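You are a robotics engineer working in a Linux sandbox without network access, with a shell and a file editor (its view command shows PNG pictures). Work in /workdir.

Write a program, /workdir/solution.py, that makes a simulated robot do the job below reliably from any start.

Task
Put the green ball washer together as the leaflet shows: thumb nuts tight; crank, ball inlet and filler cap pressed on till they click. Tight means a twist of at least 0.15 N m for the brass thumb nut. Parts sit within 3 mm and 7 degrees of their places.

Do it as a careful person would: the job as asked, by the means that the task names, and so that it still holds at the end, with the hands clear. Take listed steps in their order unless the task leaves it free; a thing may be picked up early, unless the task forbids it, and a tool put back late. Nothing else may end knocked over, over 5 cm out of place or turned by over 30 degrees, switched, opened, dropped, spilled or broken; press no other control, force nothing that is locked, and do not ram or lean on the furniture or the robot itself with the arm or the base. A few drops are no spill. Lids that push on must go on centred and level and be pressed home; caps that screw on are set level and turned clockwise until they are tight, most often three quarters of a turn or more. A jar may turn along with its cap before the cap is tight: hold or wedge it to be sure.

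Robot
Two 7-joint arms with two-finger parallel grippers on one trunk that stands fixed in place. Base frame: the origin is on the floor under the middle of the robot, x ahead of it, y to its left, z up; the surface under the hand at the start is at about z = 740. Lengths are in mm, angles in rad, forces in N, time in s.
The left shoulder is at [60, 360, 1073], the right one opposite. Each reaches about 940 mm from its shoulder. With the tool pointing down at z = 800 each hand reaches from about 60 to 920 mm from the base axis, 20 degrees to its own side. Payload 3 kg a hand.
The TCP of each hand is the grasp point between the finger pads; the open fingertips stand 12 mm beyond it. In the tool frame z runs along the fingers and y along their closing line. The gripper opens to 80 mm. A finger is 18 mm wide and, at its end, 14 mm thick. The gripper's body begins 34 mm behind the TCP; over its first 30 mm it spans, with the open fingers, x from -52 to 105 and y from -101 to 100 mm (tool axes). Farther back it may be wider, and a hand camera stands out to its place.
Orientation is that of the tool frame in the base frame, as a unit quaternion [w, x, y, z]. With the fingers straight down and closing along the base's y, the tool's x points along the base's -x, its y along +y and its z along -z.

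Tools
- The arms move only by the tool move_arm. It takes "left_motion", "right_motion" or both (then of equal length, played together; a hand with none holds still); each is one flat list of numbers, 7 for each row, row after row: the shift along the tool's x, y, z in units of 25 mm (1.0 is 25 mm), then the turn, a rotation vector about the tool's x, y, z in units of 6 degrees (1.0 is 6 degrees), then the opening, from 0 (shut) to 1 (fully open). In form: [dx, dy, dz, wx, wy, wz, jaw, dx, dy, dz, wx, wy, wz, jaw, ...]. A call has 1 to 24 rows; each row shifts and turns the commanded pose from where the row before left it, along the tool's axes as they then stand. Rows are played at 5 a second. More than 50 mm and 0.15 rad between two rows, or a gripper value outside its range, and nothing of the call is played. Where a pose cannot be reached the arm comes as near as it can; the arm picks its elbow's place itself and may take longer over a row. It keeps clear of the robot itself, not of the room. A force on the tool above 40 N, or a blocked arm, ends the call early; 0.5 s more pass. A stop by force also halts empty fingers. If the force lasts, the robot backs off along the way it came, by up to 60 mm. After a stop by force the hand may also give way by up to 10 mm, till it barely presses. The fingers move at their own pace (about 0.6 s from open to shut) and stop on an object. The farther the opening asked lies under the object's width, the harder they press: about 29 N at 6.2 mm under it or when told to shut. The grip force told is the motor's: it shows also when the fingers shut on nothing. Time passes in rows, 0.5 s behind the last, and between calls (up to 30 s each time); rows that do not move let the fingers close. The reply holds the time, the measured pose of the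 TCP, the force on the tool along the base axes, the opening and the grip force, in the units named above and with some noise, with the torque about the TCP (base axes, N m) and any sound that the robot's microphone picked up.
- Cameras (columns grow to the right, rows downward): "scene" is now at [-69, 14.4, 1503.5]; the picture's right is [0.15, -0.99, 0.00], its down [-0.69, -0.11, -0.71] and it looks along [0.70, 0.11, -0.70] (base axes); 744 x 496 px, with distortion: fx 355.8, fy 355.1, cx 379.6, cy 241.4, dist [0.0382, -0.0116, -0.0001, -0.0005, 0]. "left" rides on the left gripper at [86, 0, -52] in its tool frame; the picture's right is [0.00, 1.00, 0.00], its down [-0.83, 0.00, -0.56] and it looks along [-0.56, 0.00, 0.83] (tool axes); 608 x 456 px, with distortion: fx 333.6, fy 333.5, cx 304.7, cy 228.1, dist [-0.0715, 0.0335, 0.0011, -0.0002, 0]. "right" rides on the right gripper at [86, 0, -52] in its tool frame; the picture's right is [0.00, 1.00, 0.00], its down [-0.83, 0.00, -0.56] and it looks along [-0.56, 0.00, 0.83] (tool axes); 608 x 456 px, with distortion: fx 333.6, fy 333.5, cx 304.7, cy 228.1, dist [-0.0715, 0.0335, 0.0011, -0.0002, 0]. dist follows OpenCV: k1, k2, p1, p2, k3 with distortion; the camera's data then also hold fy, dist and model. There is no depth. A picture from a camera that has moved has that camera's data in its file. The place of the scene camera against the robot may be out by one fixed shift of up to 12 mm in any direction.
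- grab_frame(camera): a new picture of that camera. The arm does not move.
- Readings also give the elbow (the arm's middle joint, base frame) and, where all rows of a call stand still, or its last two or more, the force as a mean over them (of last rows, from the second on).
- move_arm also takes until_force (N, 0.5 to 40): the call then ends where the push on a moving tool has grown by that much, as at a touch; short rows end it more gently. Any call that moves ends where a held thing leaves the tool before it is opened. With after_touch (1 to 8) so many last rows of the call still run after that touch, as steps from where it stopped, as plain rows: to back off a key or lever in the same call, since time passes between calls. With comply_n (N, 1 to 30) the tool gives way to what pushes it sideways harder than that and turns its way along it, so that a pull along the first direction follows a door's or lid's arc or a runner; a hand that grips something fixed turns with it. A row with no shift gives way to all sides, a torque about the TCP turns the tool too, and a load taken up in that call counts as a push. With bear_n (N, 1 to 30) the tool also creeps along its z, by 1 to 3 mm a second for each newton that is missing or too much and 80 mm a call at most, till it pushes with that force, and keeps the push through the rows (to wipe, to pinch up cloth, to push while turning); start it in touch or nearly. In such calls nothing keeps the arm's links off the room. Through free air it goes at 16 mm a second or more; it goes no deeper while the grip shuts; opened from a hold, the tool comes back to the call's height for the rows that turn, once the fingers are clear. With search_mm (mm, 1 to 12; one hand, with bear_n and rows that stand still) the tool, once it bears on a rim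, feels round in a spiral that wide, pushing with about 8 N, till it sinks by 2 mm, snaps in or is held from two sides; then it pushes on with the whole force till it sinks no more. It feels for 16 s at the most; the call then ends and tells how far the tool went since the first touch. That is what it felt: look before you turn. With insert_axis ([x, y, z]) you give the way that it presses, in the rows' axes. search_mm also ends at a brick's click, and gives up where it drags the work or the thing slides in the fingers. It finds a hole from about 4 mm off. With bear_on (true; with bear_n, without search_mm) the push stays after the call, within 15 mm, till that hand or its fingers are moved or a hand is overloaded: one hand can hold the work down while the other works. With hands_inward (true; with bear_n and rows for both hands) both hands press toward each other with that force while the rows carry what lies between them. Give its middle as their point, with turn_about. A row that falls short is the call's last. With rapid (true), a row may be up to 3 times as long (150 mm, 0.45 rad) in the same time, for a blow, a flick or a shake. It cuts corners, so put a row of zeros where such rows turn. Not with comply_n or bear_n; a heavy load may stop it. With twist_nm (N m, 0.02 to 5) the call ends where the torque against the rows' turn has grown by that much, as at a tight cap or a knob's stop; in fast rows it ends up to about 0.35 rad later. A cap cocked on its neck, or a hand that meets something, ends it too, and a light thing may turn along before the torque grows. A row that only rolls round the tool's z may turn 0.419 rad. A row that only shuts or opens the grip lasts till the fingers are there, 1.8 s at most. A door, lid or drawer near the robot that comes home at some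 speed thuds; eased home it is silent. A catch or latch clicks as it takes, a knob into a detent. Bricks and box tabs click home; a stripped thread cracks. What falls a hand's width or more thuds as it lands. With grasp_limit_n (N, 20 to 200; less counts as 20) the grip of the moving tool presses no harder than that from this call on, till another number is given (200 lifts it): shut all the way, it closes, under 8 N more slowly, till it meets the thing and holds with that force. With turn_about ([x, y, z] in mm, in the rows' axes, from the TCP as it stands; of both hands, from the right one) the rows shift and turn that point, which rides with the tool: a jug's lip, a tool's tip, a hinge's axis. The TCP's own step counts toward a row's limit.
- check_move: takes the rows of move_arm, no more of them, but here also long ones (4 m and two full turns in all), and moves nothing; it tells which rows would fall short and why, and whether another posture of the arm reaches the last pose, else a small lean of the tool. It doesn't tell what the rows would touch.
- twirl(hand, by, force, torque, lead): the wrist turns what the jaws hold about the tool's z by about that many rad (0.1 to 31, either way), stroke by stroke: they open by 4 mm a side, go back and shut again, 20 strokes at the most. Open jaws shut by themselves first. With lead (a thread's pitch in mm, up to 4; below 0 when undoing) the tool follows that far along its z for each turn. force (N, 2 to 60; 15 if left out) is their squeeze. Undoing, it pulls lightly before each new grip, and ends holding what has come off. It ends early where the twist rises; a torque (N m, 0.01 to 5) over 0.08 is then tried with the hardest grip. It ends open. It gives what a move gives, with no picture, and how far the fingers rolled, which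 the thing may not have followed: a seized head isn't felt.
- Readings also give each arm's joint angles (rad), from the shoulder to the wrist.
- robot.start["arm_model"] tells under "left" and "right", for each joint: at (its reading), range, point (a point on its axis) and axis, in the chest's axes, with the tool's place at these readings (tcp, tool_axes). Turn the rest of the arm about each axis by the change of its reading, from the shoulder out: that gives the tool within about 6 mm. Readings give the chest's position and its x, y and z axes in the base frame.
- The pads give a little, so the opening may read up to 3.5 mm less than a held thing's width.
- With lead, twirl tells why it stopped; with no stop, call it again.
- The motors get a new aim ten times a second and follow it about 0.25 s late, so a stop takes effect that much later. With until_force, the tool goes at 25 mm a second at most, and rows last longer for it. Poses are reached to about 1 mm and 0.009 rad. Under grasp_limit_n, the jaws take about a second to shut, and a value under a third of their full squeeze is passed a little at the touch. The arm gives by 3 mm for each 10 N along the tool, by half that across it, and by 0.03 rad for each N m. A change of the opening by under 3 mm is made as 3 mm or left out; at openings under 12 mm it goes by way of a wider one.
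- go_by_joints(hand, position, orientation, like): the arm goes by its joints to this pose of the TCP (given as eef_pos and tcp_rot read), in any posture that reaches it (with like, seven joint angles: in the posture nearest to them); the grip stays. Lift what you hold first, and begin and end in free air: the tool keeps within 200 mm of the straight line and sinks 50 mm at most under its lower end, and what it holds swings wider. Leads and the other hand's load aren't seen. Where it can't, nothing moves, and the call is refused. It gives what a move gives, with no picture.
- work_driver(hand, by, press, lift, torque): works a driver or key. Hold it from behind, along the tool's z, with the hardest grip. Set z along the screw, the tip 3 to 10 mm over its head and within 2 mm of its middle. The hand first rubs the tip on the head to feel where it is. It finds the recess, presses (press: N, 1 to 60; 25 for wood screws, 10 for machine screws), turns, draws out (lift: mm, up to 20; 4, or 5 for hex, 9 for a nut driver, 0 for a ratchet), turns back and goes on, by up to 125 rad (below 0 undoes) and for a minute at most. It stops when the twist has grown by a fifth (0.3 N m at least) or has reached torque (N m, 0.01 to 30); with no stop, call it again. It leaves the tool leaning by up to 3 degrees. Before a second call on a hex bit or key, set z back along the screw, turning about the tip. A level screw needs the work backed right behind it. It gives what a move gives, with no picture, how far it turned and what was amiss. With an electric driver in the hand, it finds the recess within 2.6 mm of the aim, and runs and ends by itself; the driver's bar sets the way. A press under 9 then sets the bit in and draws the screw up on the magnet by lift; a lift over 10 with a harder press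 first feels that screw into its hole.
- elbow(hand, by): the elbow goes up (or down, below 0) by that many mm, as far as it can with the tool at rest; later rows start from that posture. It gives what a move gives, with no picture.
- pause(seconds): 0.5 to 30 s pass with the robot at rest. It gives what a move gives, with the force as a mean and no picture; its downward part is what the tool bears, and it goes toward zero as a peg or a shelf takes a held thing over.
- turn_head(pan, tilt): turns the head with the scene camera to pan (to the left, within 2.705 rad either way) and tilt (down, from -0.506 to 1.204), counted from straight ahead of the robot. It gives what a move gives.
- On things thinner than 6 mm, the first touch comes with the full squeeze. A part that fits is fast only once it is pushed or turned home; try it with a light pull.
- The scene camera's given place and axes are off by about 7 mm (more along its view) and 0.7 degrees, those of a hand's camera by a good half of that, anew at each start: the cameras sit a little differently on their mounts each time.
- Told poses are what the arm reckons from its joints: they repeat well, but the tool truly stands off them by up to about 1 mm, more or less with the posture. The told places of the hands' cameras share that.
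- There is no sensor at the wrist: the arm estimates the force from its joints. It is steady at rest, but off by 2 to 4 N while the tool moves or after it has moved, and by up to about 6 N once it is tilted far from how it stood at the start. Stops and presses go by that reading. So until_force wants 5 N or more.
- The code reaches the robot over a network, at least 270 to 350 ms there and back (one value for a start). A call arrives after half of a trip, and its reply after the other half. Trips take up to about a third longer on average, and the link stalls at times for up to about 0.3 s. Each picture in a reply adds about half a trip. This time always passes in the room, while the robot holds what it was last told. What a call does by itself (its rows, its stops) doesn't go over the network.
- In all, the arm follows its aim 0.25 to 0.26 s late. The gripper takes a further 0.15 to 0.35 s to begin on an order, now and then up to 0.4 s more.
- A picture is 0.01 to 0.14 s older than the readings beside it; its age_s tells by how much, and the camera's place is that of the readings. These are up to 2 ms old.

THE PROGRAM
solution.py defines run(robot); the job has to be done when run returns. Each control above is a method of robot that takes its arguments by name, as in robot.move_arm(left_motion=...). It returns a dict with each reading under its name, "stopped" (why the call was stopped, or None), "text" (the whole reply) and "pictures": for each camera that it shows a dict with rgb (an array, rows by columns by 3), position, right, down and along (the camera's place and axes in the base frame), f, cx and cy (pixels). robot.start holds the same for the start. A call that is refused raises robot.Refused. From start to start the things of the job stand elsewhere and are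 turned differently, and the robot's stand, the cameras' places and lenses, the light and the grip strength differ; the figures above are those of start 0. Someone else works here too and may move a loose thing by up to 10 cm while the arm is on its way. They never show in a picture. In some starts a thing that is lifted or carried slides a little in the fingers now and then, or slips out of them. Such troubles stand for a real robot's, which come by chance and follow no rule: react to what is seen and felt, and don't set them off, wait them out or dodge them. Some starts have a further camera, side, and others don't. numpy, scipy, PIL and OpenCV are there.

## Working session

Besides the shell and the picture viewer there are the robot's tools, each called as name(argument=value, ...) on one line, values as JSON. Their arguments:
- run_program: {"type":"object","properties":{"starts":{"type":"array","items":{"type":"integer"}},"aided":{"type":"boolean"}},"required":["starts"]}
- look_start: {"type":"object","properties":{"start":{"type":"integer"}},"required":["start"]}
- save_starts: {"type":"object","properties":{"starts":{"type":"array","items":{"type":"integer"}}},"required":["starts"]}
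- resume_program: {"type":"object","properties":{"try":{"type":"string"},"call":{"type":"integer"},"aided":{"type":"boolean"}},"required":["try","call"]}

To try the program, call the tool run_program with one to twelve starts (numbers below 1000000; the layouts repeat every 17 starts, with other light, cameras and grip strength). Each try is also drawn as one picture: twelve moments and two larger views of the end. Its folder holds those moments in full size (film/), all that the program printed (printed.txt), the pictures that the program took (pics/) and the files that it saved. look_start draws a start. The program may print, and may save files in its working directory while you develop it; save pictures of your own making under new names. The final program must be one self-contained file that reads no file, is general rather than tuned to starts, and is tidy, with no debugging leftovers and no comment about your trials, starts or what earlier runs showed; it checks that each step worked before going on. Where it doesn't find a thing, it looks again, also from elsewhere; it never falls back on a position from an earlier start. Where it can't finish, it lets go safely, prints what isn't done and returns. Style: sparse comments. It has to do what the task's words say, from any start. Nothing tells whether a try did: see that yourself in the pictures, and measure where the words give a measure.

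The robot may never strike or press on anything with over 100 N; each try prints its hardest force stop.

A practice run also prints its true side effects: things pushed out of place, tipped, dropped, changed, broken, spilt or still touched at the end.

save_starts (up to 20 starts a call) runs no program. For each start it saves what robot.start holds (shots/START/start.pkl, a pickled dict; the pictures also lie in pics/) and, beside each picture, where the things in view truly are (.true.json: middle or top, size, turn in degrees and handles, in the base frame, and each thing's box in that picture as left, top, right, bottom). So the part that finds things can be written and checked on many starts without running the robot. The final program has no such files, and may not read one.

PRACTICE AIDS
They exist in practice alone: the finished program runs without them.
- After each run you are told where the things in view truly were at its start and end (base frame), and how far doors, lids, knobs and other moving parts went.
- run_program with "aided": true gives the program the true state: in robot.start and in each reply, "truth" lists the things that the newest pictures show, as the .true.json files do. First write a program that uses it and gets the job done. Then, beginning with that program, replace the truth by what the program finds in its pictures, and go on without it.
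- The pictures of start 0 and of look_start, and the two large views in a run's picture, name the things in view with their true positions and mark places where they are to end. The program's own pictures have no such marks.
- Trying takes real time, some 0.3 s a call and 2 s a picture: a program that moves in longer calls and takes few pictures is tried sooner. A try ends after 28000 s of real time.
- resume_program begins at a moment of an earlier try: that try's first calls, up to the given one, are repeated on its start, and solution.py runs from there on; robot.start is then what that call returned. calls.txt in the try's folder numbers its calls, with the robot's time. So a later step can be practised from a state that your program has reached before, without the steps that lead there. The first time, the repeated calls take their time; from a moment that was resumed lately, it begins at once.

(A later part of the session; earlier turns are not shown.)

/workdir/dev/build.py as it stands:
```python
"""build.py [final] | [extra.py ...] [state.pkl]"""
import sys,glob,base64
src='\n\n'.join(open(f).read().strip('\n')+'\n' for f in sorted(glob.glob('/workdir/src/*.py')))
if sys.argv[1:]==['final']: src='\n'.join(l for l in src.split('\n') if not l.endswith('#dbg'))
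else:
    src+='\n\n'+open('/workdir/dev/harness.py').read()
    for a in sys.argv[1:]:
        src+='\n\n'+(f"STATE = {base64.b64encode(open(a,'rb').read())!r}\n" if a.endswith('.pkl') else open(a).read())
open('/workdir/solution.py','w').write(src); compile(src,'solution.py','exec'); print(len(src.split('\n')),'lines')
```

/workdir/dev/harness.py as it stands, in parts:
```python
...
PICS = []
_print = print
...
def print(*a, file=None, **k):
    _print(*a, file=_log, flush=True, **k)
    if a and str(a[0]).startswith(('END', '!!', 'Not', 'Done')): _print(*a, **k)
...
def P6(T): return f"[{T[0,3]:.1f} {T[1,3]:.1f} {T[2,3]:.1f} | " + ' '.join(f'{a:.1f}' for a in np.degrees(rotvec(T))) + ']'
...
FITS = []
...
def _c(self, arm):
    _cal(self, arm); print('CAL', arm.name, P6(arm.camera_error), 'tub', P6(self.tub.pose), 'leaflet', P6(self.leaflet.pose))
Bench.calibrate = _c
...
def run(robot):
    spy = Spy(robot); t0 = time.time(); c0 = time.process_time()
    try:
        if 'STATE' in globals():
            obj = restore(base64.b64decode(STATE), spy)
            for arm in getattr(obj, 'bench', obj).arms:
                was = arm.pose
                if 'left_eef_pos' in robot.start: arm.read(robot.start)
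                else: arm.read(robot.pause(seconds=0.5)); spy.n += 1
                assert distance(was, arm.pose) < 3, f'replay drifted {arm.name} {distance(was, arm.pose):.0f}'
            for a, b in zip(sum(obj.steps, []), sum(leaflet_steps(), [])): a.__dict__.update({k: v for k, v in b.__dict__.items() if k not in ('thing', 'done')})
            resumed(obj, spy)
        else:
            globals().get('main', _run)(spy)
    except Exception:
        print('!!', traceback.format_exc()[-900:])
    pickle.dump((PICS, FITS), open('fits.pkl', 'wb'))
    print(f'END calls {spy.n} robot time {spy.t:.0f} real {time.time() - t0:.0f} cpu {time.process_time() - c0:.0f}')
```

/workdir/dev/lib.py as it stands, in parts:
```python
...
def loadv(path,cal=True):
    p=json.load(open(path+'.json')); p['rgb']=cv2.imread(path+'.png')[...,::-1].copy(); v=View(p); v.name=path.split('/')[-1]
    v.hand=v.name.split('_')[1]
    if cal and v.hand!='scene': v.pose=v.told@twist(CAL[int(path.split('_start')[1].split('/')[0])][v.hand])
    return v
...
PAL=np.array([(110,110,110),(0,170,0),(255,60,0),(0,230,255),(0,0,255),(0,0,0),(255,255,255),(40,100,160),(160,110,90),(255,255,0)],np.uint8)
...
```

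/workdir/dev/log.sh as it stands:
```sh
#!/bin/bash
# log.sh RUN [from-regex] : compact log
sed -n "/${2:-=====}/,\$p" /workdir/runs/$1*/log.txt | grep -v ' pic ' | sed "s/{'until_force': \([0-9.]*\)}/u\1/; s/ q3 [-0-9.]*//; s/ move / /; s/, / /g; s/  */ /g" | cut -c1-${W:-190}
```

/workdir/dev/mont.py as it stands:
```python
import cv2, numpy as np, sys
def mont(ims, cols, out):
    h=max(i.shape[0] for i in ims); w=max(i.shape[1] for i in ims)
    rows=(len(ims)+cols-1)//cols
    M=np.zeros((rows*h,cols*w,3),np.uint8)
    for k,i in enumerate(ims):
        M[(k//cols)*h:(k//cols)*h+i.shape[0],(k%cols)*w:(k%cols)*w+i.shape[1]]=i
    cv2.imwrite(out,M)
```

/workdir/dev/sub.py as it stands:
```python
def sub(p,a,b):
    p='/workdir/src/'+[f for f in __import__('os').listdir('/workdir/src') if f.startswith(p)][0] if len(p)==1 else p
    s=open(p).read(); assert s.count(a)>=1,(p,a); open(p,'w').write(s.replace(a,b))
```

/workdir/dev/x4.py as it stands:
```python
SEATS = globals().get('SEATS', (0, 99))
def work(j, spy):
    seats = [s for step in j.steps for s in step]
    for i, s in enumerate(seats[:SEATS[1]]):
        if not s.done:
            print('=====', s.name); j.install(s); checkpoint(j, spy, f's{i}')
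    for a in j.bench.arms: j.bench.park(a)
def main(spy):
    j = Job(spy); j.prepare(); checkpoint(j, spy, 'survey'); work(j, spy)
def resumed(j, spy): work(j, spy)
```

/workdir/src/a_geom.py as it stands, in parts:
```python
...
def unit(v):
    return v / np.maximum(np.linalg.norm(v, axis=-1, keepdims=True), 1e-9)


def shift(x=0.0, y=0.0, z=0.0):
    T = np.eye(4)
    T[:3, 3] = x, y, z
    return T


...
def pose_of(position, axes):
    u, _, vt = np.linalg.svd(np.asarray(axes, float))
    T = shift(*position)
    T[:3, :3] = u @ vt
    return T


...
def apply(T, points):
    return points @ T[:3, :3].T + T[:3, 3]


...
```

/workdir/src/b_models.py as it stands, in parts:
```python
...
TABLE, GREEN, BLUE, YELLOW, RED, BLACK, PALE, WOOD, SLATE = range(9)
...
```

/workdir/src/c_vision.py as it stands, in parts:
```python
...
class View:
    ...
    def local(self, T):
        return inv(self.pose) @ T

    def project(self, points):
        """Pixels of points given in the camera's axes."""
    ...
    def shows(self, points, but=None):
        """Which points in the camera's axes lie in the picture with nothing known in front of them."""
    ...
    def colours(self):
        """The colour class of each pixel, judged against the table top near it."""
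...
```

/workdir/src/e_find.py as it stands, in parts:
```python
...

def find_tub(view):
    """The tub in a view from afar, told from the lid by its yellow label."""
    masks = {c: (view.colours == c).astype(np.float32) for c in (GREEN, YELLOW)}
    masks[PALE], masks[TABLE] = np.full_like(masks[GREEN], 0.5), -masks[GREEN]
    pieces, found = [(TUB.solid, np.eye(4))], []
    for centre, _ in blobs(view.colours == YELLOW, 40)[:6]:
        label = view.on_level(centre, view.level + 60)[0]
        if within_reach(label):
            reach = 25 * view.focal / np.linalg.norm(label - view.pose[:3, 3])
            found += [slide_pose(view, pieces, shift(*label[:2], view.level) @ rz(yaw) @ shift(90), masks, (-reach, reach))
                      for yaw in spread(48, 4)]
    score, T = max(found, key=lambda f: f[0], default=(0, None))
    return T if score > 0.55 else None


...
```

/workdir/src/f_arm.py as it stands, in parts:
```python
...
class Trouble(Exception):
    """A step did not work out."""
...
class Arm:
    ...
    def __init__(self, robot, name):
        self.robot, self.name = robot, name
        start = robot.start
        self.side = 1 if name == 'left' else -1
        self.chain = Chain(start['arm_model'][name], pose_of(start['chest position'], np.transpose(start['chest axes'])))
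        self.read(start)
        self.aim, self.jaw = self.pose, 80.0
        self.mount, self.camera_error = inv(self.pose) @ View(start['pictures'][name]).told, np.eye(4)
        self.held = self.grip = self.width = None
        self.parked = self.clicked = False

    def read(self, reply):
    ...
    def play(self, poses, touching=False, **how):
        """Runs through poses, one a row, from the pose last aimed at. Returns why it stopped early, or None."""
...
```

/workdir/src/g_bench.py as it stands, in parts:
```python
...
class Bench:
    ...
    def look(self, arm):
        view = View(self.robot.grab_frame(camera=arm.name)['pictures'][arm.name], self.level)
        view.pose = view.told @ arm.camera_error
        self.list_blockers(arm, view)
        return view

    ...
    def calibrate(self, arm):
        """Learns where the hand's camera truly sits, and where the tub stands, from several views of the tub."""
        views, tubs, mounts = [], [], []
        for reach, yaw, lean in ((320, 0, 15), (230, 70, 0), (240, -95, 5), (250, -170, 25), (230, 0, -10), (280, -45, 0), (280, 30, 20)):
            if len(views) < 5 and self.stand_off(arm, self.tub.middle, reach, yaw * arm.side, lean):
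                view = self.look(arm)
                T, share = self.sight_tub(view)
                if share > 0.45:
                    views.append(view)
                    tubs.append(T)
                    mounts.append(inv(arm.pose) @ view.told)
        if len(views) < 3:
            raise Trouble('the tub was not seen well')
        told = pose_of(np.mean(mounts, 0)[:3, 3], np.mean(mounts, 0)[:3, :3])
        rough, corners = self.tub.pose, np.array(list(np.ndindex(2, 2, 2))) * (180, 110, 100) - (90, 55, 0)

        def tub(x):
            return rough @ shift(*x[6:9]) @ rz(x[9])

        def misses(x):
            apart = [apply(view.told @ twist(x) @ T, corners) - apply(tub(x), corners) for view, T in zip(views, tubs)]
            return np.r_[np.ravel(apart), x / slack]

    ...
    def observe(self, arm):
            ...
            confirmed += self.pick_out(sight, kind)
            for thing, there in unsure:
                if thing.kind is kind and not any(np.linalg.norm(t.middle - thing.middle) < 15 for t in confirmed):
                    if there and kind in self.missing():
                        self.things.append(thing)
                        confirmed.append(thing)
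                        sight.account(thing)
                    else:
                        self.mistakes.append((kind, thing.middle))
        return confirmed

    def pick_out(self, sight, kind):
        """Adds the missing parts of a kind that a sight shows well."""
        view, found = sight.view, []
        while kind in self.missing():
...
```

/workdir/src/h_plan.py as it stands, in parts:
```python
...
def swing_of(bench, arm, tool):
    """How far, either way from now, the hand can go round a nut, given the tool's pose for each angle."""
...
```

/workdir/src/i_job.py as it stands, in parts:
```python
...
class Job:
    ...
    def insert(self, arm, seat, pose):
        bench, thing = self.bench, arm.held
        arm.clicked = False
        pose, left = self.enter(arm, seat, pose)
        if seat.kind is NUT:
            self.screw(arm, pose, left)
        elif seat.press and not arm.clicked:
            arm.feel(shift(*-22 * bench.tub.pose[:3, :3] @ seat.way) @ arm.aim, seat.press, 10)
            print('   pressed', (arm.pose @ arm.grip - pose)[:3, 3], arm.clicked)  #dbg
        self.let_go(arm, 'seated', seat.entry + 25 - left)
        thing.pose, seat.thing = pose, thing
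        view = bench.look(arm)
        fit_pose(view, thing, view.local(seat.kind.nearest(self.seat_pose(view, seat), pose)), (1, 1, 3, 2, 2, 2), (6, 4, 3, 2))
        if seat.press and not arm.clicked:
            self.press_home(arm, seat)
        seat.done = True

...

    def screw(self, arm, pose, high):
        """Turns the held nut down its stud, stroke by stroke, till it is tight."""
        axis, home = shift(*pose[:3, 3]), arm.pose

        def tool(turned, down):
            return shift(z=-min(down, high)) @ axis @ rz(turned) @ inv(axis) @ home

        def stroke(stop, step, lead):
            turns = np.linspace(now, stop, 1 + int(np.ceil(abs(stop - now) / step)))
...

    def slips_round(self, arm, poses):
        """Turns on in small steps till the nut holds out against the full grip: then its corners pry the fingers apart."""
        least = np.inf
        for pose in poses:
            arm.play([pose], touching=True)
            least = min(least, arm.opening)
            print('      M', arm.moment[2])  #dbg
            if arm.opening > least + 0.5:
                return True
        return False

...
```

```bash
cd /workdir; python3 - <<'EOF'
exec(open('/workdir/dev/sub.py').read())
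s=open('/workdir/src/i_job.py').read()
a=s.index("    def screw(self"); b=s.index("    def slips_round(self")
s=s[:a]+'''    def screw(self, arm, high):
        """Turns the held nut down its stud, stroke by stroke, till it is tight."""
        axis, home = shift(*(arm.pose @ arm.grip)[:3, 3]), arm.pose

        def tool(turned, down):
            return shift(z=-min(down, high)) @ axis @ rz(turned) @ inv(axis) @ home

        def stroke(stop, step, lead):
            turns = np.linspace(now, stop, 1 + int(np.ceil(abs(stop - now) / step)))
            return [tool(turned, down + lead * (now - turned) / 360) for turned in turns]

        first, last = swing_of(self.bench, arm, lambda turned: tool(turned, high))
        print('   swing', first, last)  #dbg
        now, down = 0, 0.0
        while down < high + 3 and first - last >= 50:
            if now - last < min(90, first - last):
                arm.jaw = 30
                arm.play([arm.aim] + stroke(first, 21, 0)[1:], touching=True, rapid=True)
                now = first
            arm.jaw, stop = 0, last
            if down < high + 0.2:
                stop = max(last, now - 360 * (high + 0.3 - down))
                if arm.play([arm.aim] + stroke(stop, 21, 1)[1:], touching=True, rapid=True):
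                    break
            elif self.slips_round(arm, stroke(stop, 12, 1)):
                return
            now, down = stop, down + (now - stop) / 360
            print('   now', round(now), 'down', round(down, 2), 'of', round(high, 2))  #dbg
        raise Trouble('a thumb nut does not get tight')

'''+s[b:]
s=s.replace("self.screw(arm, pose, left)","self.screw(arm, left)")
open('/workdir/src/i_job.py','w').write(s)
sub('g',"""        view.pose = view.told @ arm.camera_error
""","""        view.pose = shift(*arm.bias) @ view.told @ arm.camera_error
""")
sub('g',"""        views, tubs, mounts = [], [], []
""","""        views, tubs, tools = [], [], []
""")
sub('g',"""                    mounts.append(inv(arm.pose) @ view.told)
""","""                    tools.append(arm.pose)
""")
sub('g',"""        told = pose_of(np.mean(mounts, 0)[:3, 3], np.mean(mounts, 0)[:3, :3])
""","""        # The camera's told place is off the tool's by a fixed shift in the room, besides its mount.
        apart = np.concatenate([(tool - view.told)[:3, 3] for tool, view in zip(tools, views)] + [np.zeros(3)])
        terms = [np.c_[np.eye(3), tool[:3, :3]] for tool in tools] + [np.eye(3, 6) * (0.2, 0.2, 1, 0, 0, 0)]
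        arm.bias = np.linalg.lstsq(np.concatenate(terms), apart, rcond=None)[0][:3]
        for view in views:
            view.told = shift(*arm.bias) @ view.told
        told = np.mean([inv(tool) @ view.told for tool, view in zip(tools, views)], 0)
        told = pose_of(told[:3, 3], told[:3, :3])
""")
sub('f',"""        self.held = self.grip = self.width = None
""","""        self.bias = np.zeros(3)
        self.held = self.grip = self.width = None
""")
sub('e',"""def find_tub(view):""",'''def face_flag(view, thing):
    """Turns the sign's pose round if the red flag shows on its blank side, or fails to show on its face."""
    eye = inv(view.local(thing.pose))[:3, 3]
    facing = thing.pose if eye[0] < 0 else thing.pose @ rz(180)
    points = apply(view.local(facing), np.array([(-2.1, y, z) for y in (0, -3, -6) for z in (52, 54, 56)]))
    if abs(unit(eye - 54 * Z)[0]) > 0.3 and view.shows(points, thing).all():
        u, v = np.round(view.project(points)).astype(int).T
        thing.pose = facing if np.mean(view.colours[v, u] == RED) > 0.3 else facing @ rz(180)


def find_tub(view):''')
sub('g',"""                        self.mistakes.append((kind, thing.middle))
        return confirmed
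""","""                        self.mistakes.append((kind, thing.middle))
        for thing in confirmed:
            if thing.kind is SIGN:
                face_flag(view, thing)
        return confirmed
""")
sub('/workdir/dev/harness.py',"print('CAL', arm.name, P6(arm.camera_error),","print('CAL', arm.name, P6(arm.camera_error), arm.bias,")
sub('/workdir/dev/harness.py',"""    pickle.dump((PICS, FITS)""","""    _print('TROUBLES', [l.strip()[8:] for l in open('log.txt') if l.startswith('TROUBLE')])
    pickle.dump((PICS, FITS)""")
EOF
grep -n "flag\|RED" src/b_models.py; python3 dev/build.py dev/x4.py
```

```text
3:TABLE, GREEN, BLUE, YELLOW, RED, BLACK, PALE, WOOD, SLATE = range(9)
58:    s.rod(0, -42, 8.3, -24.4, -20.4, RED, T=ALONG_Y, edges=False)
59:    s.rod(0, -42, 9.7, -54.3, -24.4, RED, T=ALONG_Y, bevel=1.6)
102:    s.mark([(3.5, 44.4), (-18.1, 54), (3.5, 63.4)], -2.1, ALONG_X, side=-1, colour=RED)
1826 lines
```

run_program(starts=[1,3,7,8])

```text
start 1: the program ran to its end; ended at 421 s after 188 calls; force stops 0; side effects: course high is still touched; picture: runs/024_start1/film.png
truly, at the start (base frame, mm): blue brush pad middle [877.0, 169.0, 770.0], turned -96.0 degrees; white lower bearing middle [659.0, -81.0, 748.0], turned -62.0 degrees; black upper bearing middle [660.0, -266.0, 756.0], turned -126.0 degrees; blue brush pad middle [878.0, 291.0, 770.0], turned -78.0 degrees; white lower bearing middle [686.0, -185.0, 748.0], turned -78.0 degrees; black upper bearing middle [764.0, -255.0, 756.0], turned -92.0 degrees; cream brush roller middle [841.0, -225.0, 772.0], turned 3.0 degrees; green washer lid middle [694.0, 253.0, 752.0], turned -92.0 degrees; white flag sign middle [825.0, 429.0, 780.0], turned -61.0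 degrees; red-handled crank middle [566.0, -126.0, 750.0], turned -29.0 degrees; brass thumb nut middle [587.0, -208.0, 746.0], turned -86.0 degrees; brass thumb nut middle [554.0, -291.0, 746.0], turned -68.0 degrees; brass thumb nut middle [633.0, -200.0, 746.0], turned -102.0 degrees; brass thumb nut middle [766.0, -219.0, 746.0], turned -79.0 degrees; yellow ball inlet middle [620.0, 387.0, 755.0], turned -59.0 degrees; blue filler cap middle [734.0, 405.0, 750.0], turned -64.0 degrees
truly, at the end (base frame, mm): blue brush pad middle [645.0, 50.0, 809.0], turned 90.0 degrees; white lower bearing middle [720.0, 102.0, 800.0], turned -90.0 degrees; black upper bearing middle [721.0, -3.0, 856.0], turned -90.0 degrees; blue brush pad middle [796.0, 50.0, 809.0], turned -90.0 degrees; white lower bearing middle [720.0, -2.0, 800.0], turned -91.0 degrees; black upper bearing middle [764.0, -255.0, 756.0], turned -92.0 degrees; cream brush roller middle [720.0, 40.0, 807.0], turned 0.0 degrees; green washer lid middle [694.0, 253.0, 752.0], turned -92.0 degrees; white flag sign middle [825.0, 429.0, 780.0], turned -61.0 degrees; red-handled crank middle [566.0, -126.0, 750.0], turned -29.0 degrees; brass thumb nut middle [587.0, -208.0, 746.0], turned -86.0 degrees; brass thumb nut middle [554.0, -291.0, 746.0], turned -68.0 degrees; brass thumb nut middle [633.0, -200.0, 746.0], turned -102.0 degrees; brass thumb nut middle [766.0, -219.0, 746.0], turned -79.0 degrees; yellow ball inlet middle [620.0, 387.0, 755.0], turned -59.0 degrees; blue filler cap middle [734.0, 405.0, 750.0], turned -64.0 degrees
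!! py", line 1593, in enter
    raise Trouble(f'the {seat.name} does not go in')
<run_path>.Trouble: the right upper bearing does not go in

During handling of the above exception, another exception occurred:

Traceback (most recent call last):
  File "solution.py", line 1808, in run
    globals().get('main', _run)(spy)
    ~~~~~~~~~~~~~~~~~~~~~~~~~~~^^^^^
  File "solution.py", line 1824, in main
    j = Job(spy); j.prepare(); checkpoint(j, spy, 'survey'); work(j, spy)
                                                             ~~~~^^^^^^^^
  File "solution.py", line 1821, in work
    print('=====', s.name); j.install(s); checkpoint(j, spy, f's{i}')
                            ~~~~~~~~~^^^
  File "solution.py", line 1704, in install
    self.recover()
    ~~~~~~~~~~~~^^
  File "solution.py", line 1693, in recover
    raise Trouble('stuck with a part')
<run_path>.Trouble: stuck with a part

TROUBLES ['the right upper bearing does not go in']
END calls 188 robot time 421 real 365 cpu 25

start 3: the program ran to its end; ended at 419 s after 195 calls; force stops 0; side effects: course high is still touched; picture: runs/024_start3/film.png
truly, at the start (base frame, mm): blue brush pad middle [775.0, 264.0, 770.0], turned -105.0 degrees; white lower bearing middle [781.0, -70.0, 748.0], turned -118.0 degrees; black upper bearing middle [639.0, -186.0, 756.0], turned -111.0 degrees; blue brush pad middle [820.0, 325.0, 770.0], turned -93.0 degrees; white lower bearing middle [694.0, -204.0, 748.0], turned -79.0 degrees; black upper bearing middle [717.0, -258.0, 756.0], turned -64.0 degrees; cream brush roller middle [792.0, -183.0, 772.0], turned 5.0 degrees; green washer lid middle [649.0, 236.0, 752.0], turned -87.0 degrees; white flag sign middle [883.0, 338.0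, 780.0], turned -105.0 degrees; red-handled crank middle [584.0, -96.0, 750.0], turned 17.0 degrees; brass thumb nut middle [576.0, -217.0, 746.0], turned -118.0 degrees; brass thumb nut middle [618.0, -325.0, 746.0], turned -89.0 degrees; brass thumb nut middle [670.0, -124.0, 746.0], turned -110.0 degrees; brass thumb nut middle [640.0, -269.0, 746.0], turned -70.0 degrees; yellow ball inlet middle [612.0, 393.0, 755.0], turned -97.0 degrees; blue filler cap middle [775.0, 402.0, 750.0], turned -92.0 degrees
truly, at the end (base frame, mm): blue brush pad middle [644.0, 50.0, 809.0], turned 90.0 degrees; white lower bearing middle [720.0, 102.0, 800.0], turned -90.0 degrees; black upper bearing middle [639.0, -186.0, 756.0], turned -111.0 degrees; blue brush pad middle [795.0, 49.0, 809.0], turned -90.0 degrees; white lower bearing middle [720.0, -4.0, 800.0], turned -90.0 degrees; black upper bearing middle [720.0, -3.0, 867.0], turned -90.0 degrees; cream brush roller middle [720.0, 37.0, 807.0], turned 0.0 degrees; green washer lid middle [649.0, 236.0, 752.0], turned -87.0 degrees; white flag sign middle [883.0, 338.0, 780.0], turned -105.0 degrees; red-handled crank middle [584.0, -96.0, 750.0], turned 17.0 degrees; brass thumb nut middle [576.0, -217.0, 746.0], turned -118.0 degrees; brass thumb nut middle [618.0, -325.0, 746.0], turned -89.0 degrees; brass thumb nut middle [670.0, -124.0, 746.0], turned -110.0 degrees; brass thumb nut middle [640.0, -269.0, 746.0], turned -70.0 degrees; yellow ball inlet middle [612.0, 393.0, 755.0], turned -97.0 degrees; blue filler cap middle [775.0, 402.0, 750.0], turned -92.0 degrees
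!! py", line 1593, in enter
    raise Trouble(f'the {seat.name} does not go in')
<run_path>.Trouble: the right upper bearing does not go in

During handling of the above exception, another exception occurred:

Traceback (most recent call last):
  File "solution.py", line 1808, in run
    globals().get('main', _run)(spy)
    ~~~~~~~~~~~~~~~~~~~~~~~~~~~^^^^^
  File "solution.py", line 1824, in main
    j = Job(spy); j.prepare(); checkpoint(j, spy, 'survey'); work(j, spy)
                                                             ~~~~^^^^^^^^
  File "solution.py", line 1821, in work
    print('=====', s.name); j.install(s); checkpoint(j, spy, f's{i}')
                            ~~~~~~~~~^^^
  File "solution.py", line 1704, in install
    self.recover()
    ~~~~~~~~~~~~^^
  File "solution.py", line 1693, in recover
    raise Trouble('stuck with a part')
<run_path>.Trouble: stuck with a part

TROUBLES ['the upper bearing slipped out of the fingers', 'the right upper bearing does not go in']
END calls 195 robot time 419 real 377 cpu 24

start 7: the program ran to its end; ended at 684 s after 351 calls; force stops 0; side effects: none; picture: runs/024_start7/film.png
truly, at the start (base frame, mm): blue brush pad middle [846.0, 264.0, 770.0], turned -90.0 degrees; white lower bearing middle [741.0, 23.0, 748.0], turned -103.0 degrees; black upper bearing middle [722.0, -137.0, 756.0], turned -61.0 degrees; blue brush pad middle [849.0, 384.0, 770.0], turned -105.0 degrees; white lower bearing middle [781.0, -16.0, 748.0], turned -97.0 degrees; black upper bearing middle [660.0, -195.0, 756.0], turned -104.0 degrees; cream brush roller middle [796.0, -129.0, 772.0], turned 5.0 degrees; green washer lid middle [690.0, 331.0, 752.0], turned -92.0 degrees; white flag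 sign middle [848.0, 515.0, 780.0], turned -112.0 degrees; red-handled crank middle [607.0, 19.0, 750.0], turned 23.0 degrees; brass thumb nut middle [544.0, -106.0, 746.0], turned -64.0 degrees; brass thumb nut middle [585.0, -216.0, 746.0], turned -107.0 degrees; brass thumb nut middle [630.0, -126.0, 746.0], turned -92.0 degrees; brass thumb nut middle [655.0, -84.0, 746.0], turned -128.0 degrees; yellow ball inlet middle [613.0, 467.0, 755.0], turned -107.0 degrees; blue filler cap middle [776.0, 477.0, 750.0], turned -115.0 degrees
truly, at the end (base frame, mm): white lower bearing middle [741.0, 23.0, 748.0], turned -103.0 degrees; black upper bearing middle [722.0, -137.0, 756.0], turned -61.0 degrees; blue brush pad middle [950.0, 363.0, 749.0], turned -93.0 degrees; white lower bearing middle [781.0, -16.0, 748.0], turned -97.0 degrees; black upper bearing middle [660.0, -195.0, 756.0], turned -104.0 degrees; cream brush roller middle [796.0, -129.0, 772.0], turned 5.0 degrees; green washer lid middle [690.0, 331.0, 752.0], turned -92.0 degrees; white flag sign middle [848.0, 515.0, 780.0], turned -112.0 degrees; red-handled crank middle [607.0, 19.0, 750.0], turned 23.0 degrees; brass thumb nut middle [544.0, -106.0, 746.0], turned -64.0 degrees; brass thumb nut middle [585.0, -216.0, 746.0], turned -107.0 degrees; brass thumb nut middle [630.0, -126.0, 746.0], turned -92.0 degrees; brass thumb nut middle [655.0, -84.0, 746.0], turned -128.0 degrees; yellow ball inlet middle [613.0, 467.0, 755.0], turned -107.0 degrees; blue filler cap middle [776.0, 477.0, 750.0], turned -115.0 degrees; green washer tub middle [720.0, 150.0, 798.0], turned -90.0 degrees
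!! Traceback (most recent call last):
  File "solution.py", line 1808, in run
    globals().get('main', _run)(spy)
    ~~~~~~~~~~~~~~~~~~~~~~~~~~~^^^^^
  File "solution.py", line 1824, in main
    j = Job(spy); j.prepare(); checkpoint(j, spy, 'survey'); work(j, spy)
                                                             ~~~~^^^^^^^^
  File "solution.py", line 1821, in work
    print('=====', s.name); j.install(s); checkpoint(j, spy, f's{i}')
                            ~~~~~~~~~^^^
  File "solution.py", line 1705, in install
    raise Trouble(f'the {seat.name} could not be fitted')
<run_path>.Trouble: the near brush pad could not be fitted

TROUBLES ['the brush pad slipped out of the fingers', 'no brush pad was found', 'no brush pad was found', 'no brush pad was found', 'no brush pad was found', 'no brush pad was found', 'no brush pad was found', 'no brush pad was found']
END calls 351 robot time 683 real 462 cpu 46

start 8: the program ran to its end; ended at 836 s after 389 calls; force stops 0; side effects: none; picture: runs/024_start8/film.png
truly, at the start (base frame, mm): blue brush pad middle [823.0, 194.0, 770.0], turned -88.0 degrees; white lower bearing middle [656.0, -65.0, 748.0], turned -60.0 degrees; black upper bearing middle [659.0, -242.0, 756.0], turned -85.0 degrees; blue brush pad middle [862.0, 250.0, 770.0], turned -86.0 degrees; white lower bearing middle [715.0, -166.0, 748.0], turned -103.0 degrees; black upper bearing middle [819.0, -300.0, 756.0], turned -112.0 degrees; cream brush roller middle [804.0, -168.0, 772.0], turned 13.0 degrees; green washer lid middle [662.0, 224.0, 752.0], turned -81.0 degrees; white flag sign middle [806.0, 405.0, 780.0], turned -89.0 degrees; red-handled crank middle [624.0, -140.0, 750.0], turned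 -15.0 degrees; brass thumb nut middle [562.0, -202.0, 746.0], turned -80.0 degrees; brass thumb nut middle [636.0, -308.0, 746.0], turned -112.0 degrees; brass thumb nut middle [549.0, -145.0, 746.0], turned -65.0 degrees; brass thumb nut middle [580.0, -281.0, 746.0], turned -119.0 degrees; yellow ball inlet middle [568.0, 401.0, 755.0], turned -112.0 degrees; blue filler cap middle [656.0, 367.0, 750.0], turned -83.0 degrees
truly, at the end (base frame, mm): blue brush pad middle [823.0, 194.0, 770.0], turned -88.0 degrees; white lower bearing middle [656.0, -65.0, 748.0], turned -60.0 degrees; black upper bearing middle [659.0, -242.0, 756.0], turned -85.0 degrees; blue brush pad middle [862.0, 250.0, 770.0], turned -86.0 degrees; white lower bearing middle [715.0, -166.0, 748.0], turned -103.0 degrees; black upper bearing middle [819.0, -300.0, 756.0], turned -112.0 degrees; cream brush roller middle [804.0, -168.0, 772.0], turned 13.0 degrees; green washer lid middle [662.0, 224.0, 752.0], turned -81.0 degrees; white flag sign middle [806.0, 405.0, 780.0], turned -89.0 degrees; red-handled crank middle [624.0, -140.0, 750.0], turned -15.0 degrees; brass thumb nut middle [562.0, -202.0, 746.0], turned -80.0 degrees; brass thumb nut middle [636.0, -308.0, 746.0], turned -112.0 degrees; brass thumb nut middle [549.0, -145.0, 746.0], turned -65.0 degrees; brass thumb nut middle [580.0, -281.0, 746.0], turned -119.0 degrees; yellow ball inlet middle [568.0, 401.0, 755.0], turned -112.0 degrees; blue filler cap middle [656.0, 367.0, 750.0], turned -83.0 degrees
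!! Traceback (most recent call last):
  File "solution.py", line 1808, in run
    globals().get('main', _run)(spy)
    ~~~~~~~~~~~~~~~~~~~~~~~~~~~^^^^^
  File "solution.py", line 1824, in main
    j = Job(spy); j.prepare(); checkpoint(j, spy, 'survey'); work(j, spy)
                                                             ~~~~^^^^^^^^
  File "solution.py", line 1821, in work
    print('=====', s.name); j.install(s); checkpoint(j, spy, f's{i}')
                            ~~~~~~~~~^^^
  File "solution.py", line 1705, in install
    raise Trouble(f'the {seat.name} could not be fitted')
<run_path>.Trouble: the far brush pad could not be fitted

TROUBLES ['no brush pad was found', 'no brush pad was found', 'no brush pad was found', 'no brush pad was found', 'no brush pad was found', 'no brush pad was found', 'no brush pad was found', 'no brush pad was found']
END calls 389 robot time 835 real 554 cpu 65
```

```bash
cd /workdir; W=200 dev/log.sh 024_start1 "===== roller" | grep -v "observe\| spot" | head -60 | cut -c1-150
```

```text
===== roller
PLAN roller 0.1s cost 2.5 right w44 from [839.8 -214.2 772.6 | 0.2 -10.0 2.6] to [720.1 49.8 807.9 | 0.0 0.0 -0.0] direct True tool [836.6 -214.4 790.
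 #137 317s l n23 [429.1 469.7 1019.8] F[0.4 -0.9 0.6] o19.4 g0.0 
 #138 321s r n18 [836.1 -213.7 839.9] F[-1.7 -1.2 -0.6] o55.6 g0.0 
 #140 323s r n1 [836.2 -214.1 840.2] F[-1.7 -1.1 -0.8] o55.6 g0.2 
 #141 326s r n10 [837.2 -214.3 791.8] F[-2.8 -0.8 1.8] o55.6 g0.1 u10 
 #142 328s r n1 [837.1 -214.1 791.6] F[-2.3 -1.4 1.2] o43.8 g38.0 
 fit roller [0.3 0.4 -0.1 | 0.4 -0.0 0.3] share 0.58 like 0.92
 #144 331s r n10 [837.0 -214.2 866.6] F[-0.8 0.1 -2.5] o44.0 g38.1 
 fit roller [-0.1 0.1 0.0 | 0.2 -0.0 0.2] share 0.66 like 0.81
 #146 336s r n17 [720.7 49.6 930.1] F[-0.9 0.2 -0.9] o44.0 g37.7 
 #147 339s r n12 [721.2 48.9 874.8] F[-1.1 -0.1 0.3] o44.0 g38.4 u12.0 
 fit roller [-0.2 -0.0 -0.0 | 0.1 0.0 0.2] share 0.64 like 0.78
 washer [0.26 0.21 0.1 ] [0.69]
 #149 341s r n2 [721.8 49.3 867.0] F[-0.9 0.1 0.4] o44.0 g38.1 
 #150 343s r n3 [721.3 49.3 867.0] F[-1.2 -1.0 0.4] o44.0 g37.9 
 #151 344s r n3 [721.5 50.2 867.4] F[-0.9 -0.7 -0.4] o44.0 g37.9 
 #152 346s r n3 [720.9 49.1 867.8] F[-0.5 -1.1 -1.1] o44.0 g37.8 
 #153 348s r n9 [720.5 50.5 827.8] F[-2.7 -0.3 4.1] o44.0 g38.1 u8 
 rise 0.0 left 0.8
 #154 350s r n1 [720.5 50.3 827.8] F[-0.8 -0.3 1.6] o50.0 g0.0 
 #155 353s r n9 [720.5 50.0 888.9] F[-0.5 -0.6 -0.8] o50.0 g0.0 
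 washer [-0.01 -0.21 -0.08] [0.77]
 fit roller [-0.2 0.1 -0.9 | 0.4 -0.0 -0.4] share 0.63 like 0.84
===== right upper bearing
PLAN right upper bearing 0.6s cost 1.8 right w13.8 from [660.0 -265.6 740.5 | 0.0 0.0 -36.4] to [720.3 -2.7 808.5 | 0.0 0.0 0.0] direct True tool [660
 #157 357s r n12 [659.5 -266.6 841.8] F[0.1 0.0 1.4] o26.0 g0.1 
 #159 359s r n1 [660.2 -266.0 841.2] F[-0.5 -0.2 1.9] o26.0 g0.0 
 #160 363s r n15 [659.9 -266.2 768.6] F[-1.2 -0.8 0.2] o26.0 g0.1 u10 
 #161 364s r n1 [659.9 -266.2 768.5] F[-1.2 -0.8 0.4] o13.7 g38.1 
 fit upper bearing [-0.1 -0.1 -0.0 | -0.0 0.1 0.0] share 0.73 like 0.97
 #163 368s r n11 [659.3 -265.8 867.1] F[-0.7 0.2 0.2] o13.3 g37.8 
 fit upper bearing [0.6 0.1 0.0 | -0.0 0.0 -0.0] share 0.37 like 0.71
 #165 373s r n14 [718.7 -2.4 900.3] F[-1.4 -1.5 -0.9] o13.3 g38.2 
 #166 374s r n5 [719.9 -2.6 878.1] F[-1.4 -0.2 0.5] o13.3 g38.2 u12.0 
 fit upper bearing [-0.7 0.1 0.0 | -0.0 -0.0 -0.0] share 0.38 like 0.76
 washer [-0.19 -0.04 -0.02] [0.6]
 #168 376s r n2 [720.5 -2.3 871.6] F[-0.5 -0.5 -0.5] o13.3 g37.8 
 #169 378s r n3 [720.4 -3.1 871.7] F[-0.6 -0.4 0.3] o13.3 g37.9 
 #170 380s r n7 [720.0 -3.2 846.3] F[-1.2 -0.7 2.3] o13.3 g37.7 u8 stopped in row 7 (right hand): TOUCH
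 rise 0.0 left 9.8
 #171 385s r n3 [719.1 -3.4 846.1] F[-0.3 -0.1 -0.1] o13.3 g38.1 {'bear_n': 8 'search_mm': 3 'insert_axis': [0.00387096283730555 -0.001183998410992623
 #172 386s r n2 [719.6 -3.1 846.0] F[0.3 -0.3 -0.1] o13.3 g38.3 u8 stopped in row 2 (right hand): TOUCH
 SEARCHED [-0.65 -0.17 9.5 ]
 #173 388s r n7 [719.7 -3.0 877.9] F[-0.8 -0.6 -1.6] o13.3 g37.7 
 fit upper bearing [-0.5 -0.1 0.0 | 0.0 -0.0 0.0] share 0.37 like 0.79
 washer [ 0.2 0.09 -0. ] [0.62]
 #175 390s r n2 [720.5 -3.0 870.3] F[-2.7 0.2 -0.2] o13.3 g38.0 
 #176 392s r n3 [720.8 -2.2 872.3] F[-5.4 -1.6 1.6] o13.3 g38.2 
 #177 393s r n3 [720.8 -2.5 872.8] F[-4.7 -1.0 1.5] o13.3 g38.2 
 #178 396s r n7 [720.1 -2.3 846.5] F[-4.2 -2.3 2.4] o13.3 g38.3 u8 stopped in row 7 (right hand): TOUCH
 rise 0.0 left 10.0
 #179 403s r n3 [719.2 -2.3 846.2] F[-0.2 -0.6 1.1] o13.3 g37.7 {'bear_n': 8 'search_mm': 4 'insert_axis': [0.003438485762424819 -0.000918802557739996
 #180 404s r n2 [719.2 -2.3 846.2] F[-0.8 -1.5 1.8] o13.3 g37.7 u8 stopped in row 2 (right hand): TOUCH
 SEARCHED [-1.72 0.44 9.7 ]
 #181 406s r n7 [721.5 -2.2 878.1] F[-1.7 -1.0 -0.5] o13.3 g37.5 
 fit upper bearing [-0.1 0.0 0.0 | 0.0 -0.0 -0.0] share 0.42 like 0.76
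 washer [-0. 0.03 0.08] [0.61]
 #183 409s r n2 [720.8 -3.1 870.9] F[-2.6 0.3 0.5] o13.3 g37.9 
 #184 410s r n3 [720.8 -2.8 871.0] F[-2.5 0.1 0.5] o13.3 g38.5 
```

```bash
cd /workdir; export OMP_NUM_THREADS=1 OPENBLAS_NUM_THREADS=1; W=200 dev/log.sh 024_start3 "===== right upper" | grep -v "observe\| spot" | grep "fit\|rise\|SEAR\|TROU\|PLAN\|left the" | cut -c1-150; python3 dev/show.py 024_start1 162 164 167 167wn
```

```text
PLAN right upper bearing 0.6s cost 1.4 right w13.8 from [716.8 -257.2 740.9 | 0.0 0.0 25.9] to [720.1 -2.5 808.9 | 0.0 0.0 0.2] direct True tool [716.
 fit upper bearing [-0.2 -0.1 -0.0 | -0.1 0.1 0.1] share 0.87 like 0.97
 fit upper bearing [-0.1 0.0 -0.0 | -0.0 0.1 0.0] share 0.84 like 0.97
 #162 354s r n14 [717.1 -253.8 885.6] F[0.1 1.8 1.7] o0.0 g29.7 heard: thud stopped in row 5 (right hand): the held thing left the tool; the commanded
TROUBLE the upper bearing slipped out of the fingers
PLAN right upper bearing 0.6s cost 1.4 right w13.8 from [716.7 -257.6 740.9 | 0.0 0.0 26.1] to [720.1 -2.5 808.9 | 0.0 0.0 0.2] direct True tool [716.
 fit upper bearing [0.0 -0.0 -0.0 | -0.1 0.0 0.0] share 0.87 like 0.97
 fit upper bearing [-0.0 0.0 -0.0 | -0.0 0.0 0.0] share 0.87 like 0.96
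 fit upper bearing [-0.2 0.0 -0.0 | -0.0 0.2 -0.0] share 0.83 like 0.98
 rise 0.0 left 3.0
 SEARCHED [-1.04 -0.63 3.09]
 fit upper bearing [0.0 -0.0 -0.0 | 0.0 -0.0 -0.1] share 0.81 like 0.98
 rise 0.0 left 3.3
 SEARCHED [-1.03 -0.4 3.09]
 fit upper bearing [0.0 -0.0 -0.0 | 0.0 0.0 -0.0] share 0.80 like 0.98
 rise 0.0 left 3.3
 SEARCHED [-0.77 -0.77 3.09]
TROUBLE the right upper bearing does not go in
```

View /workdir/v/a.png

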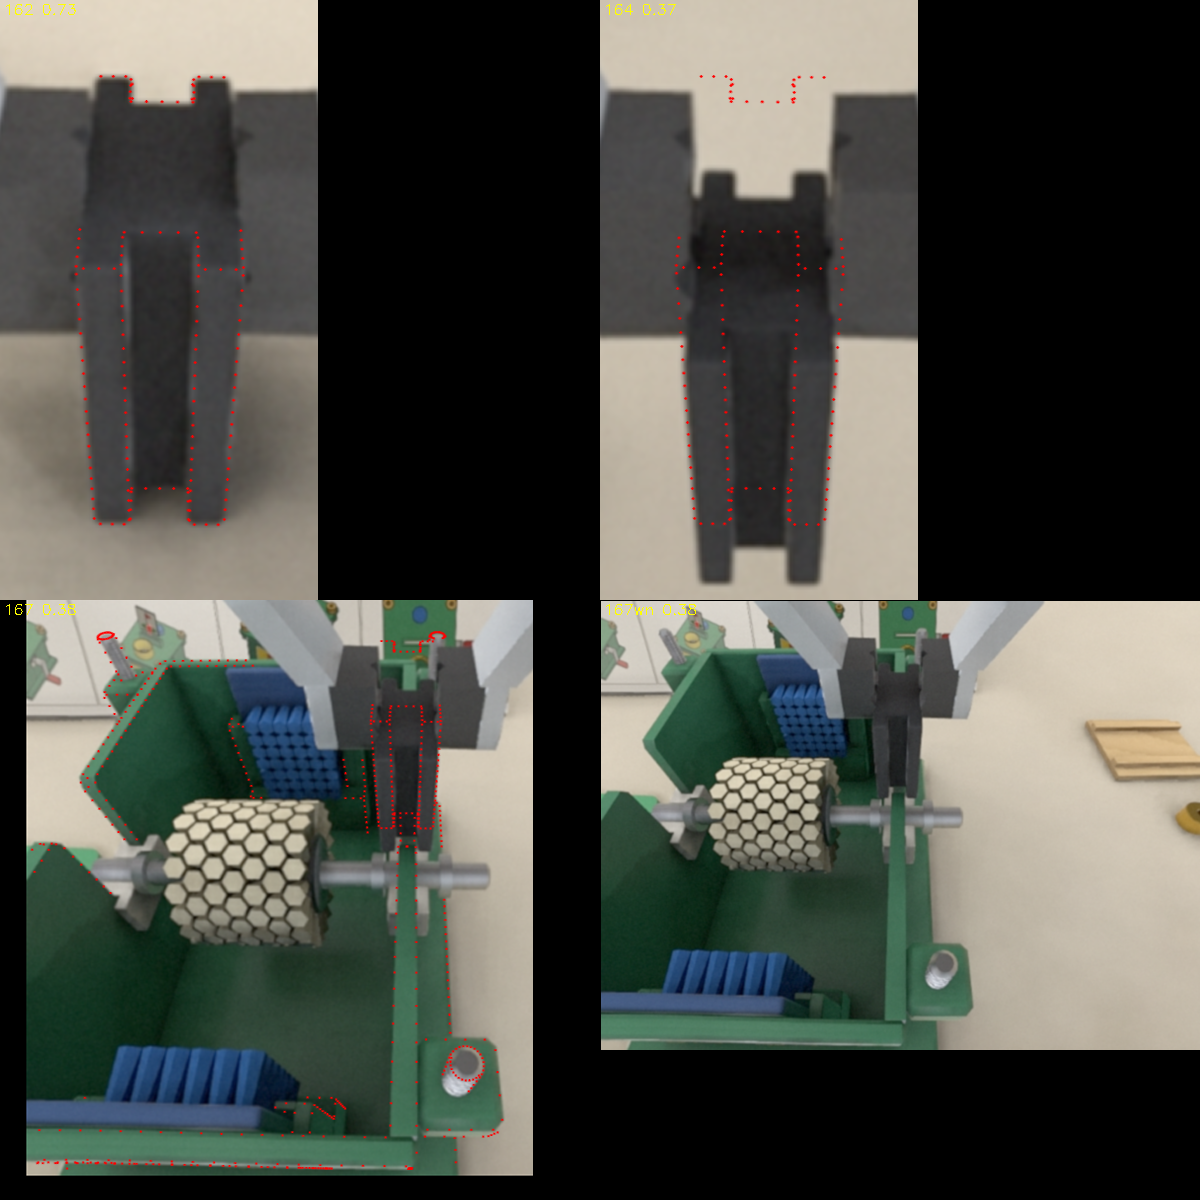

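```bash
cd /workdir; export OMP_NUM_THREADS=1 OPENBLAS_NUM_THREADS=1; W=200 dev/log.sh 024_start3 "===== roller" | head -26 | cut -c1-130; grep "CAL" runs/024*/log.txt | cut -c1-200; grep " pic " runs/024_start3/log.txt | tail -16 | tr '\n' ' '
```

```text
===== roller
PLAN roller 0.1s cost 2.4 right w44 from [791.8 -171.8 772.9 | 0.0 0.0 4.1] to [719.7 48.8 808.3 | 0.0 0.0 -0.1] direct True tool 
 #136 304s l n23 [430.1 470.7 1021.3] F[-0.5 0.7 -1.5] o19.4 g0.1 
 #137 309s r n17 [791.0 -170.5 841.5] F[-0.6 0.6 2.6] o56.5 g0.1 
 spot roller [ 794.7 -181.1 772.9] yaw 2 0.74+0.47 vis 1.00 range 154
 observe 0.5s +roller 
 #139 311s r n1 [794.9 -170.7 841.8] F[-0.9 1.3 2.2] o56.5 g0.0 
 #140 314s r n11 [794.5 -170.5 792.0] F[0.5 0.6 4.6] o56.5 g0.1 u10 
 #141 316s r n1 [794.2 -170.3 791.7] F[1.3 1.0 2.4] o44.3 g38.7 
 fit roller [0.5 0.0 -0.0 | 0.4 0.0 -0.3] share 0.31 like 0.91
 #143 319s r n10 [794.4 -170.5 866.8] F[0.3 2.1 -2.1] o44.6 g39.2 
 fit roller [-0.0 0.2 -0.0 | 0.4 -0.0 -0.0] share 0.39 like 0.91
 #145 324s r n15 [718.6 48.5 930.5] F[-0.6 0.2 -0.4] o44.6 g39.0 
 #146 327s r n12 [718.6 48.8 875.8] F[-0.5 0.8 1.3] o44.6 g39.2 u12.0 
 fit roller [-0.0 -0.1 -0.0 | 0.3 -0.0 0.1] share 0.45 like 0.80
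 washer [0.2 1.24 0.19] [0.8]
 #148 328s r n2 [718.7 50.0 868.6] F[0.0 0.3 1.3] o44.6 g39.0 
 #149 330s r n3 [719.2 50.1 868.7] F[-0.2 1.2 1.8] o44.3 g38.7 
 #150 333s r n9 [720.6 49.9 828.4] F[2.6 2.7 4.0] o43.9 g38.1 u8 
 rise 0.0 left 1.5
 #151 334s r n1 [719.7 51.0 828.2] F[0.3 2.6 5.1] o50.0 g0.2 
 #152 337s r n9 [719.4 50.2 889.0] F[-0.7 0.6 0.9] o50.0 g0.0 
 washer [-0.03 0.03 0.04] [0.75]
 fit roller [-0.9 -0.6 -1.0 | 0.5 -0.2 0.5] share 0.74 like 0.93
===== right upper bearing
PLAN right upper bearing 0.6s cost 1.4 right w13.8 from [716.8 -257.2 740.9 | 0.0 0.0 25.9] to [720.1 -2.5 808.9 | 0.0 0.0 0.2] di
runs/024_start1/log.txt:CAL right [-0.4 -2.4 -2.7 | -0.2 -0.2 -0.4] [ 0.19 -0.17 -0.05] tub [720.1 49.8 740.6 | 0.0 0.0 -0.1] leaflet [1200.6 -391.1 740.6 | 0.0 0.0 3.0]
runs/024_start1/log.txt:CAL left [-1.8 1.5 0.4 | -0.5 0.2 0.4] [-0.77  0.08  0.  ] tub [719.9 49.6 740.5 | 0.0 0.0 0.0] leaflet [1200.4 -391.3 740.5 | 0.0 0.0 3.0]
runs/024_start3/log.txt:CAL right [-0.1 2.3 -3.5 | 0.1 0.2 -0.2] [ 0.26  0.33 -0.04] tub [719.7 50.2 740.9 | 0.0 0.0 0.1] leaflet [930.0 18.6 740.9 | 0.0 0.0 -12.0]
runs/024_start3/log.txt:CAL left [-0.1 1.9 -5.4 | 0.1 0.0 0.1] [ 0.83 -0.62  0.06] tub [719.5 48.9 740.9 | 0.0 0.0 -0.0] leaflet [929.9 17.3 740.9 | 0.0 0.0 -12.0]
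runs/024_start7/log.txt:CAL right [2.1 -1.9 -5.0 | 0.1 -0.5 0.1] [ 0.45  0.02 -0.03] tub [719.4 150.2 740.3 | 0.0 0.0 0.0] leaflet [938.9 -1.3 740.3 | 0.0 0.0 4.0]
runs/024_start7/log.txt:CAL left [-4.5 1.9 2.8 | -0.2 -0.3 0.0] [-0.   -0.97 -0.06] tub [720.0 149.5 740.7 | 0.0 0.0 0.1] leaflet [939.5 -2.0 740.7 | 0.0 0.0 4.0]
runs/024_start8/log.txt:CAL right [-1.2 -1.4 -8.1 | -0.2 -0.1 0.3] [ 0.12 -0.46  0.1 ] tub [719.4 49.5 740.4 | 0.0 0.0 -0.0] leaflet [776.3 325.0 740.4 | 0.0 0.0 8.0]
runs/024_start8/log.txt:CAL left [-2.9 -3.2 7.9 | 0.3 0.1 0.1] [-0.9   0.53 -0.  ] tub [719.8 49.3 740.3 | 0.0 0.0 0.2] leaflet [776.7 324.7 740.3 | 0.0 0.0 8.0]
  #135 pic left   #138 pic right   #142 pic right   #144 pic right   #147 pic right   #153 pic right   #155 pic right   #159 pic right   #161 pic right   #165 pic right   #167 pic right   #171 pic right   #173 pic right   #176 pic right   #183 pic right   #190 pic right 
```

```bash
cd /workdir; export OMP_NUM_THREADS=1 OPENBLAS_NUM_THREADS=1; python3 dev/show.py 024_start3 138 142 153 167wn; cp v/a.png v/b.png; python3 - <<'EOF'
exec(open('/workdir/dev/lib.py').read())
ims=[]
for st in (1,8):
    f=sorted(glob.glob(f'/workdir/runs/024_start{st}/pics/*scene.png'))[1]
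    v=loadv(f[:-4],False); ims+= [cv2.imread(f)[60:330,150:620],PAL[v.colours][60:330,150:620]]
mont([cv2.resize(i,None,fx=1.25,fy=1.25) for i in ims],2,'/workdir/v/a.png')
EOF
```

```text
(no output)
```

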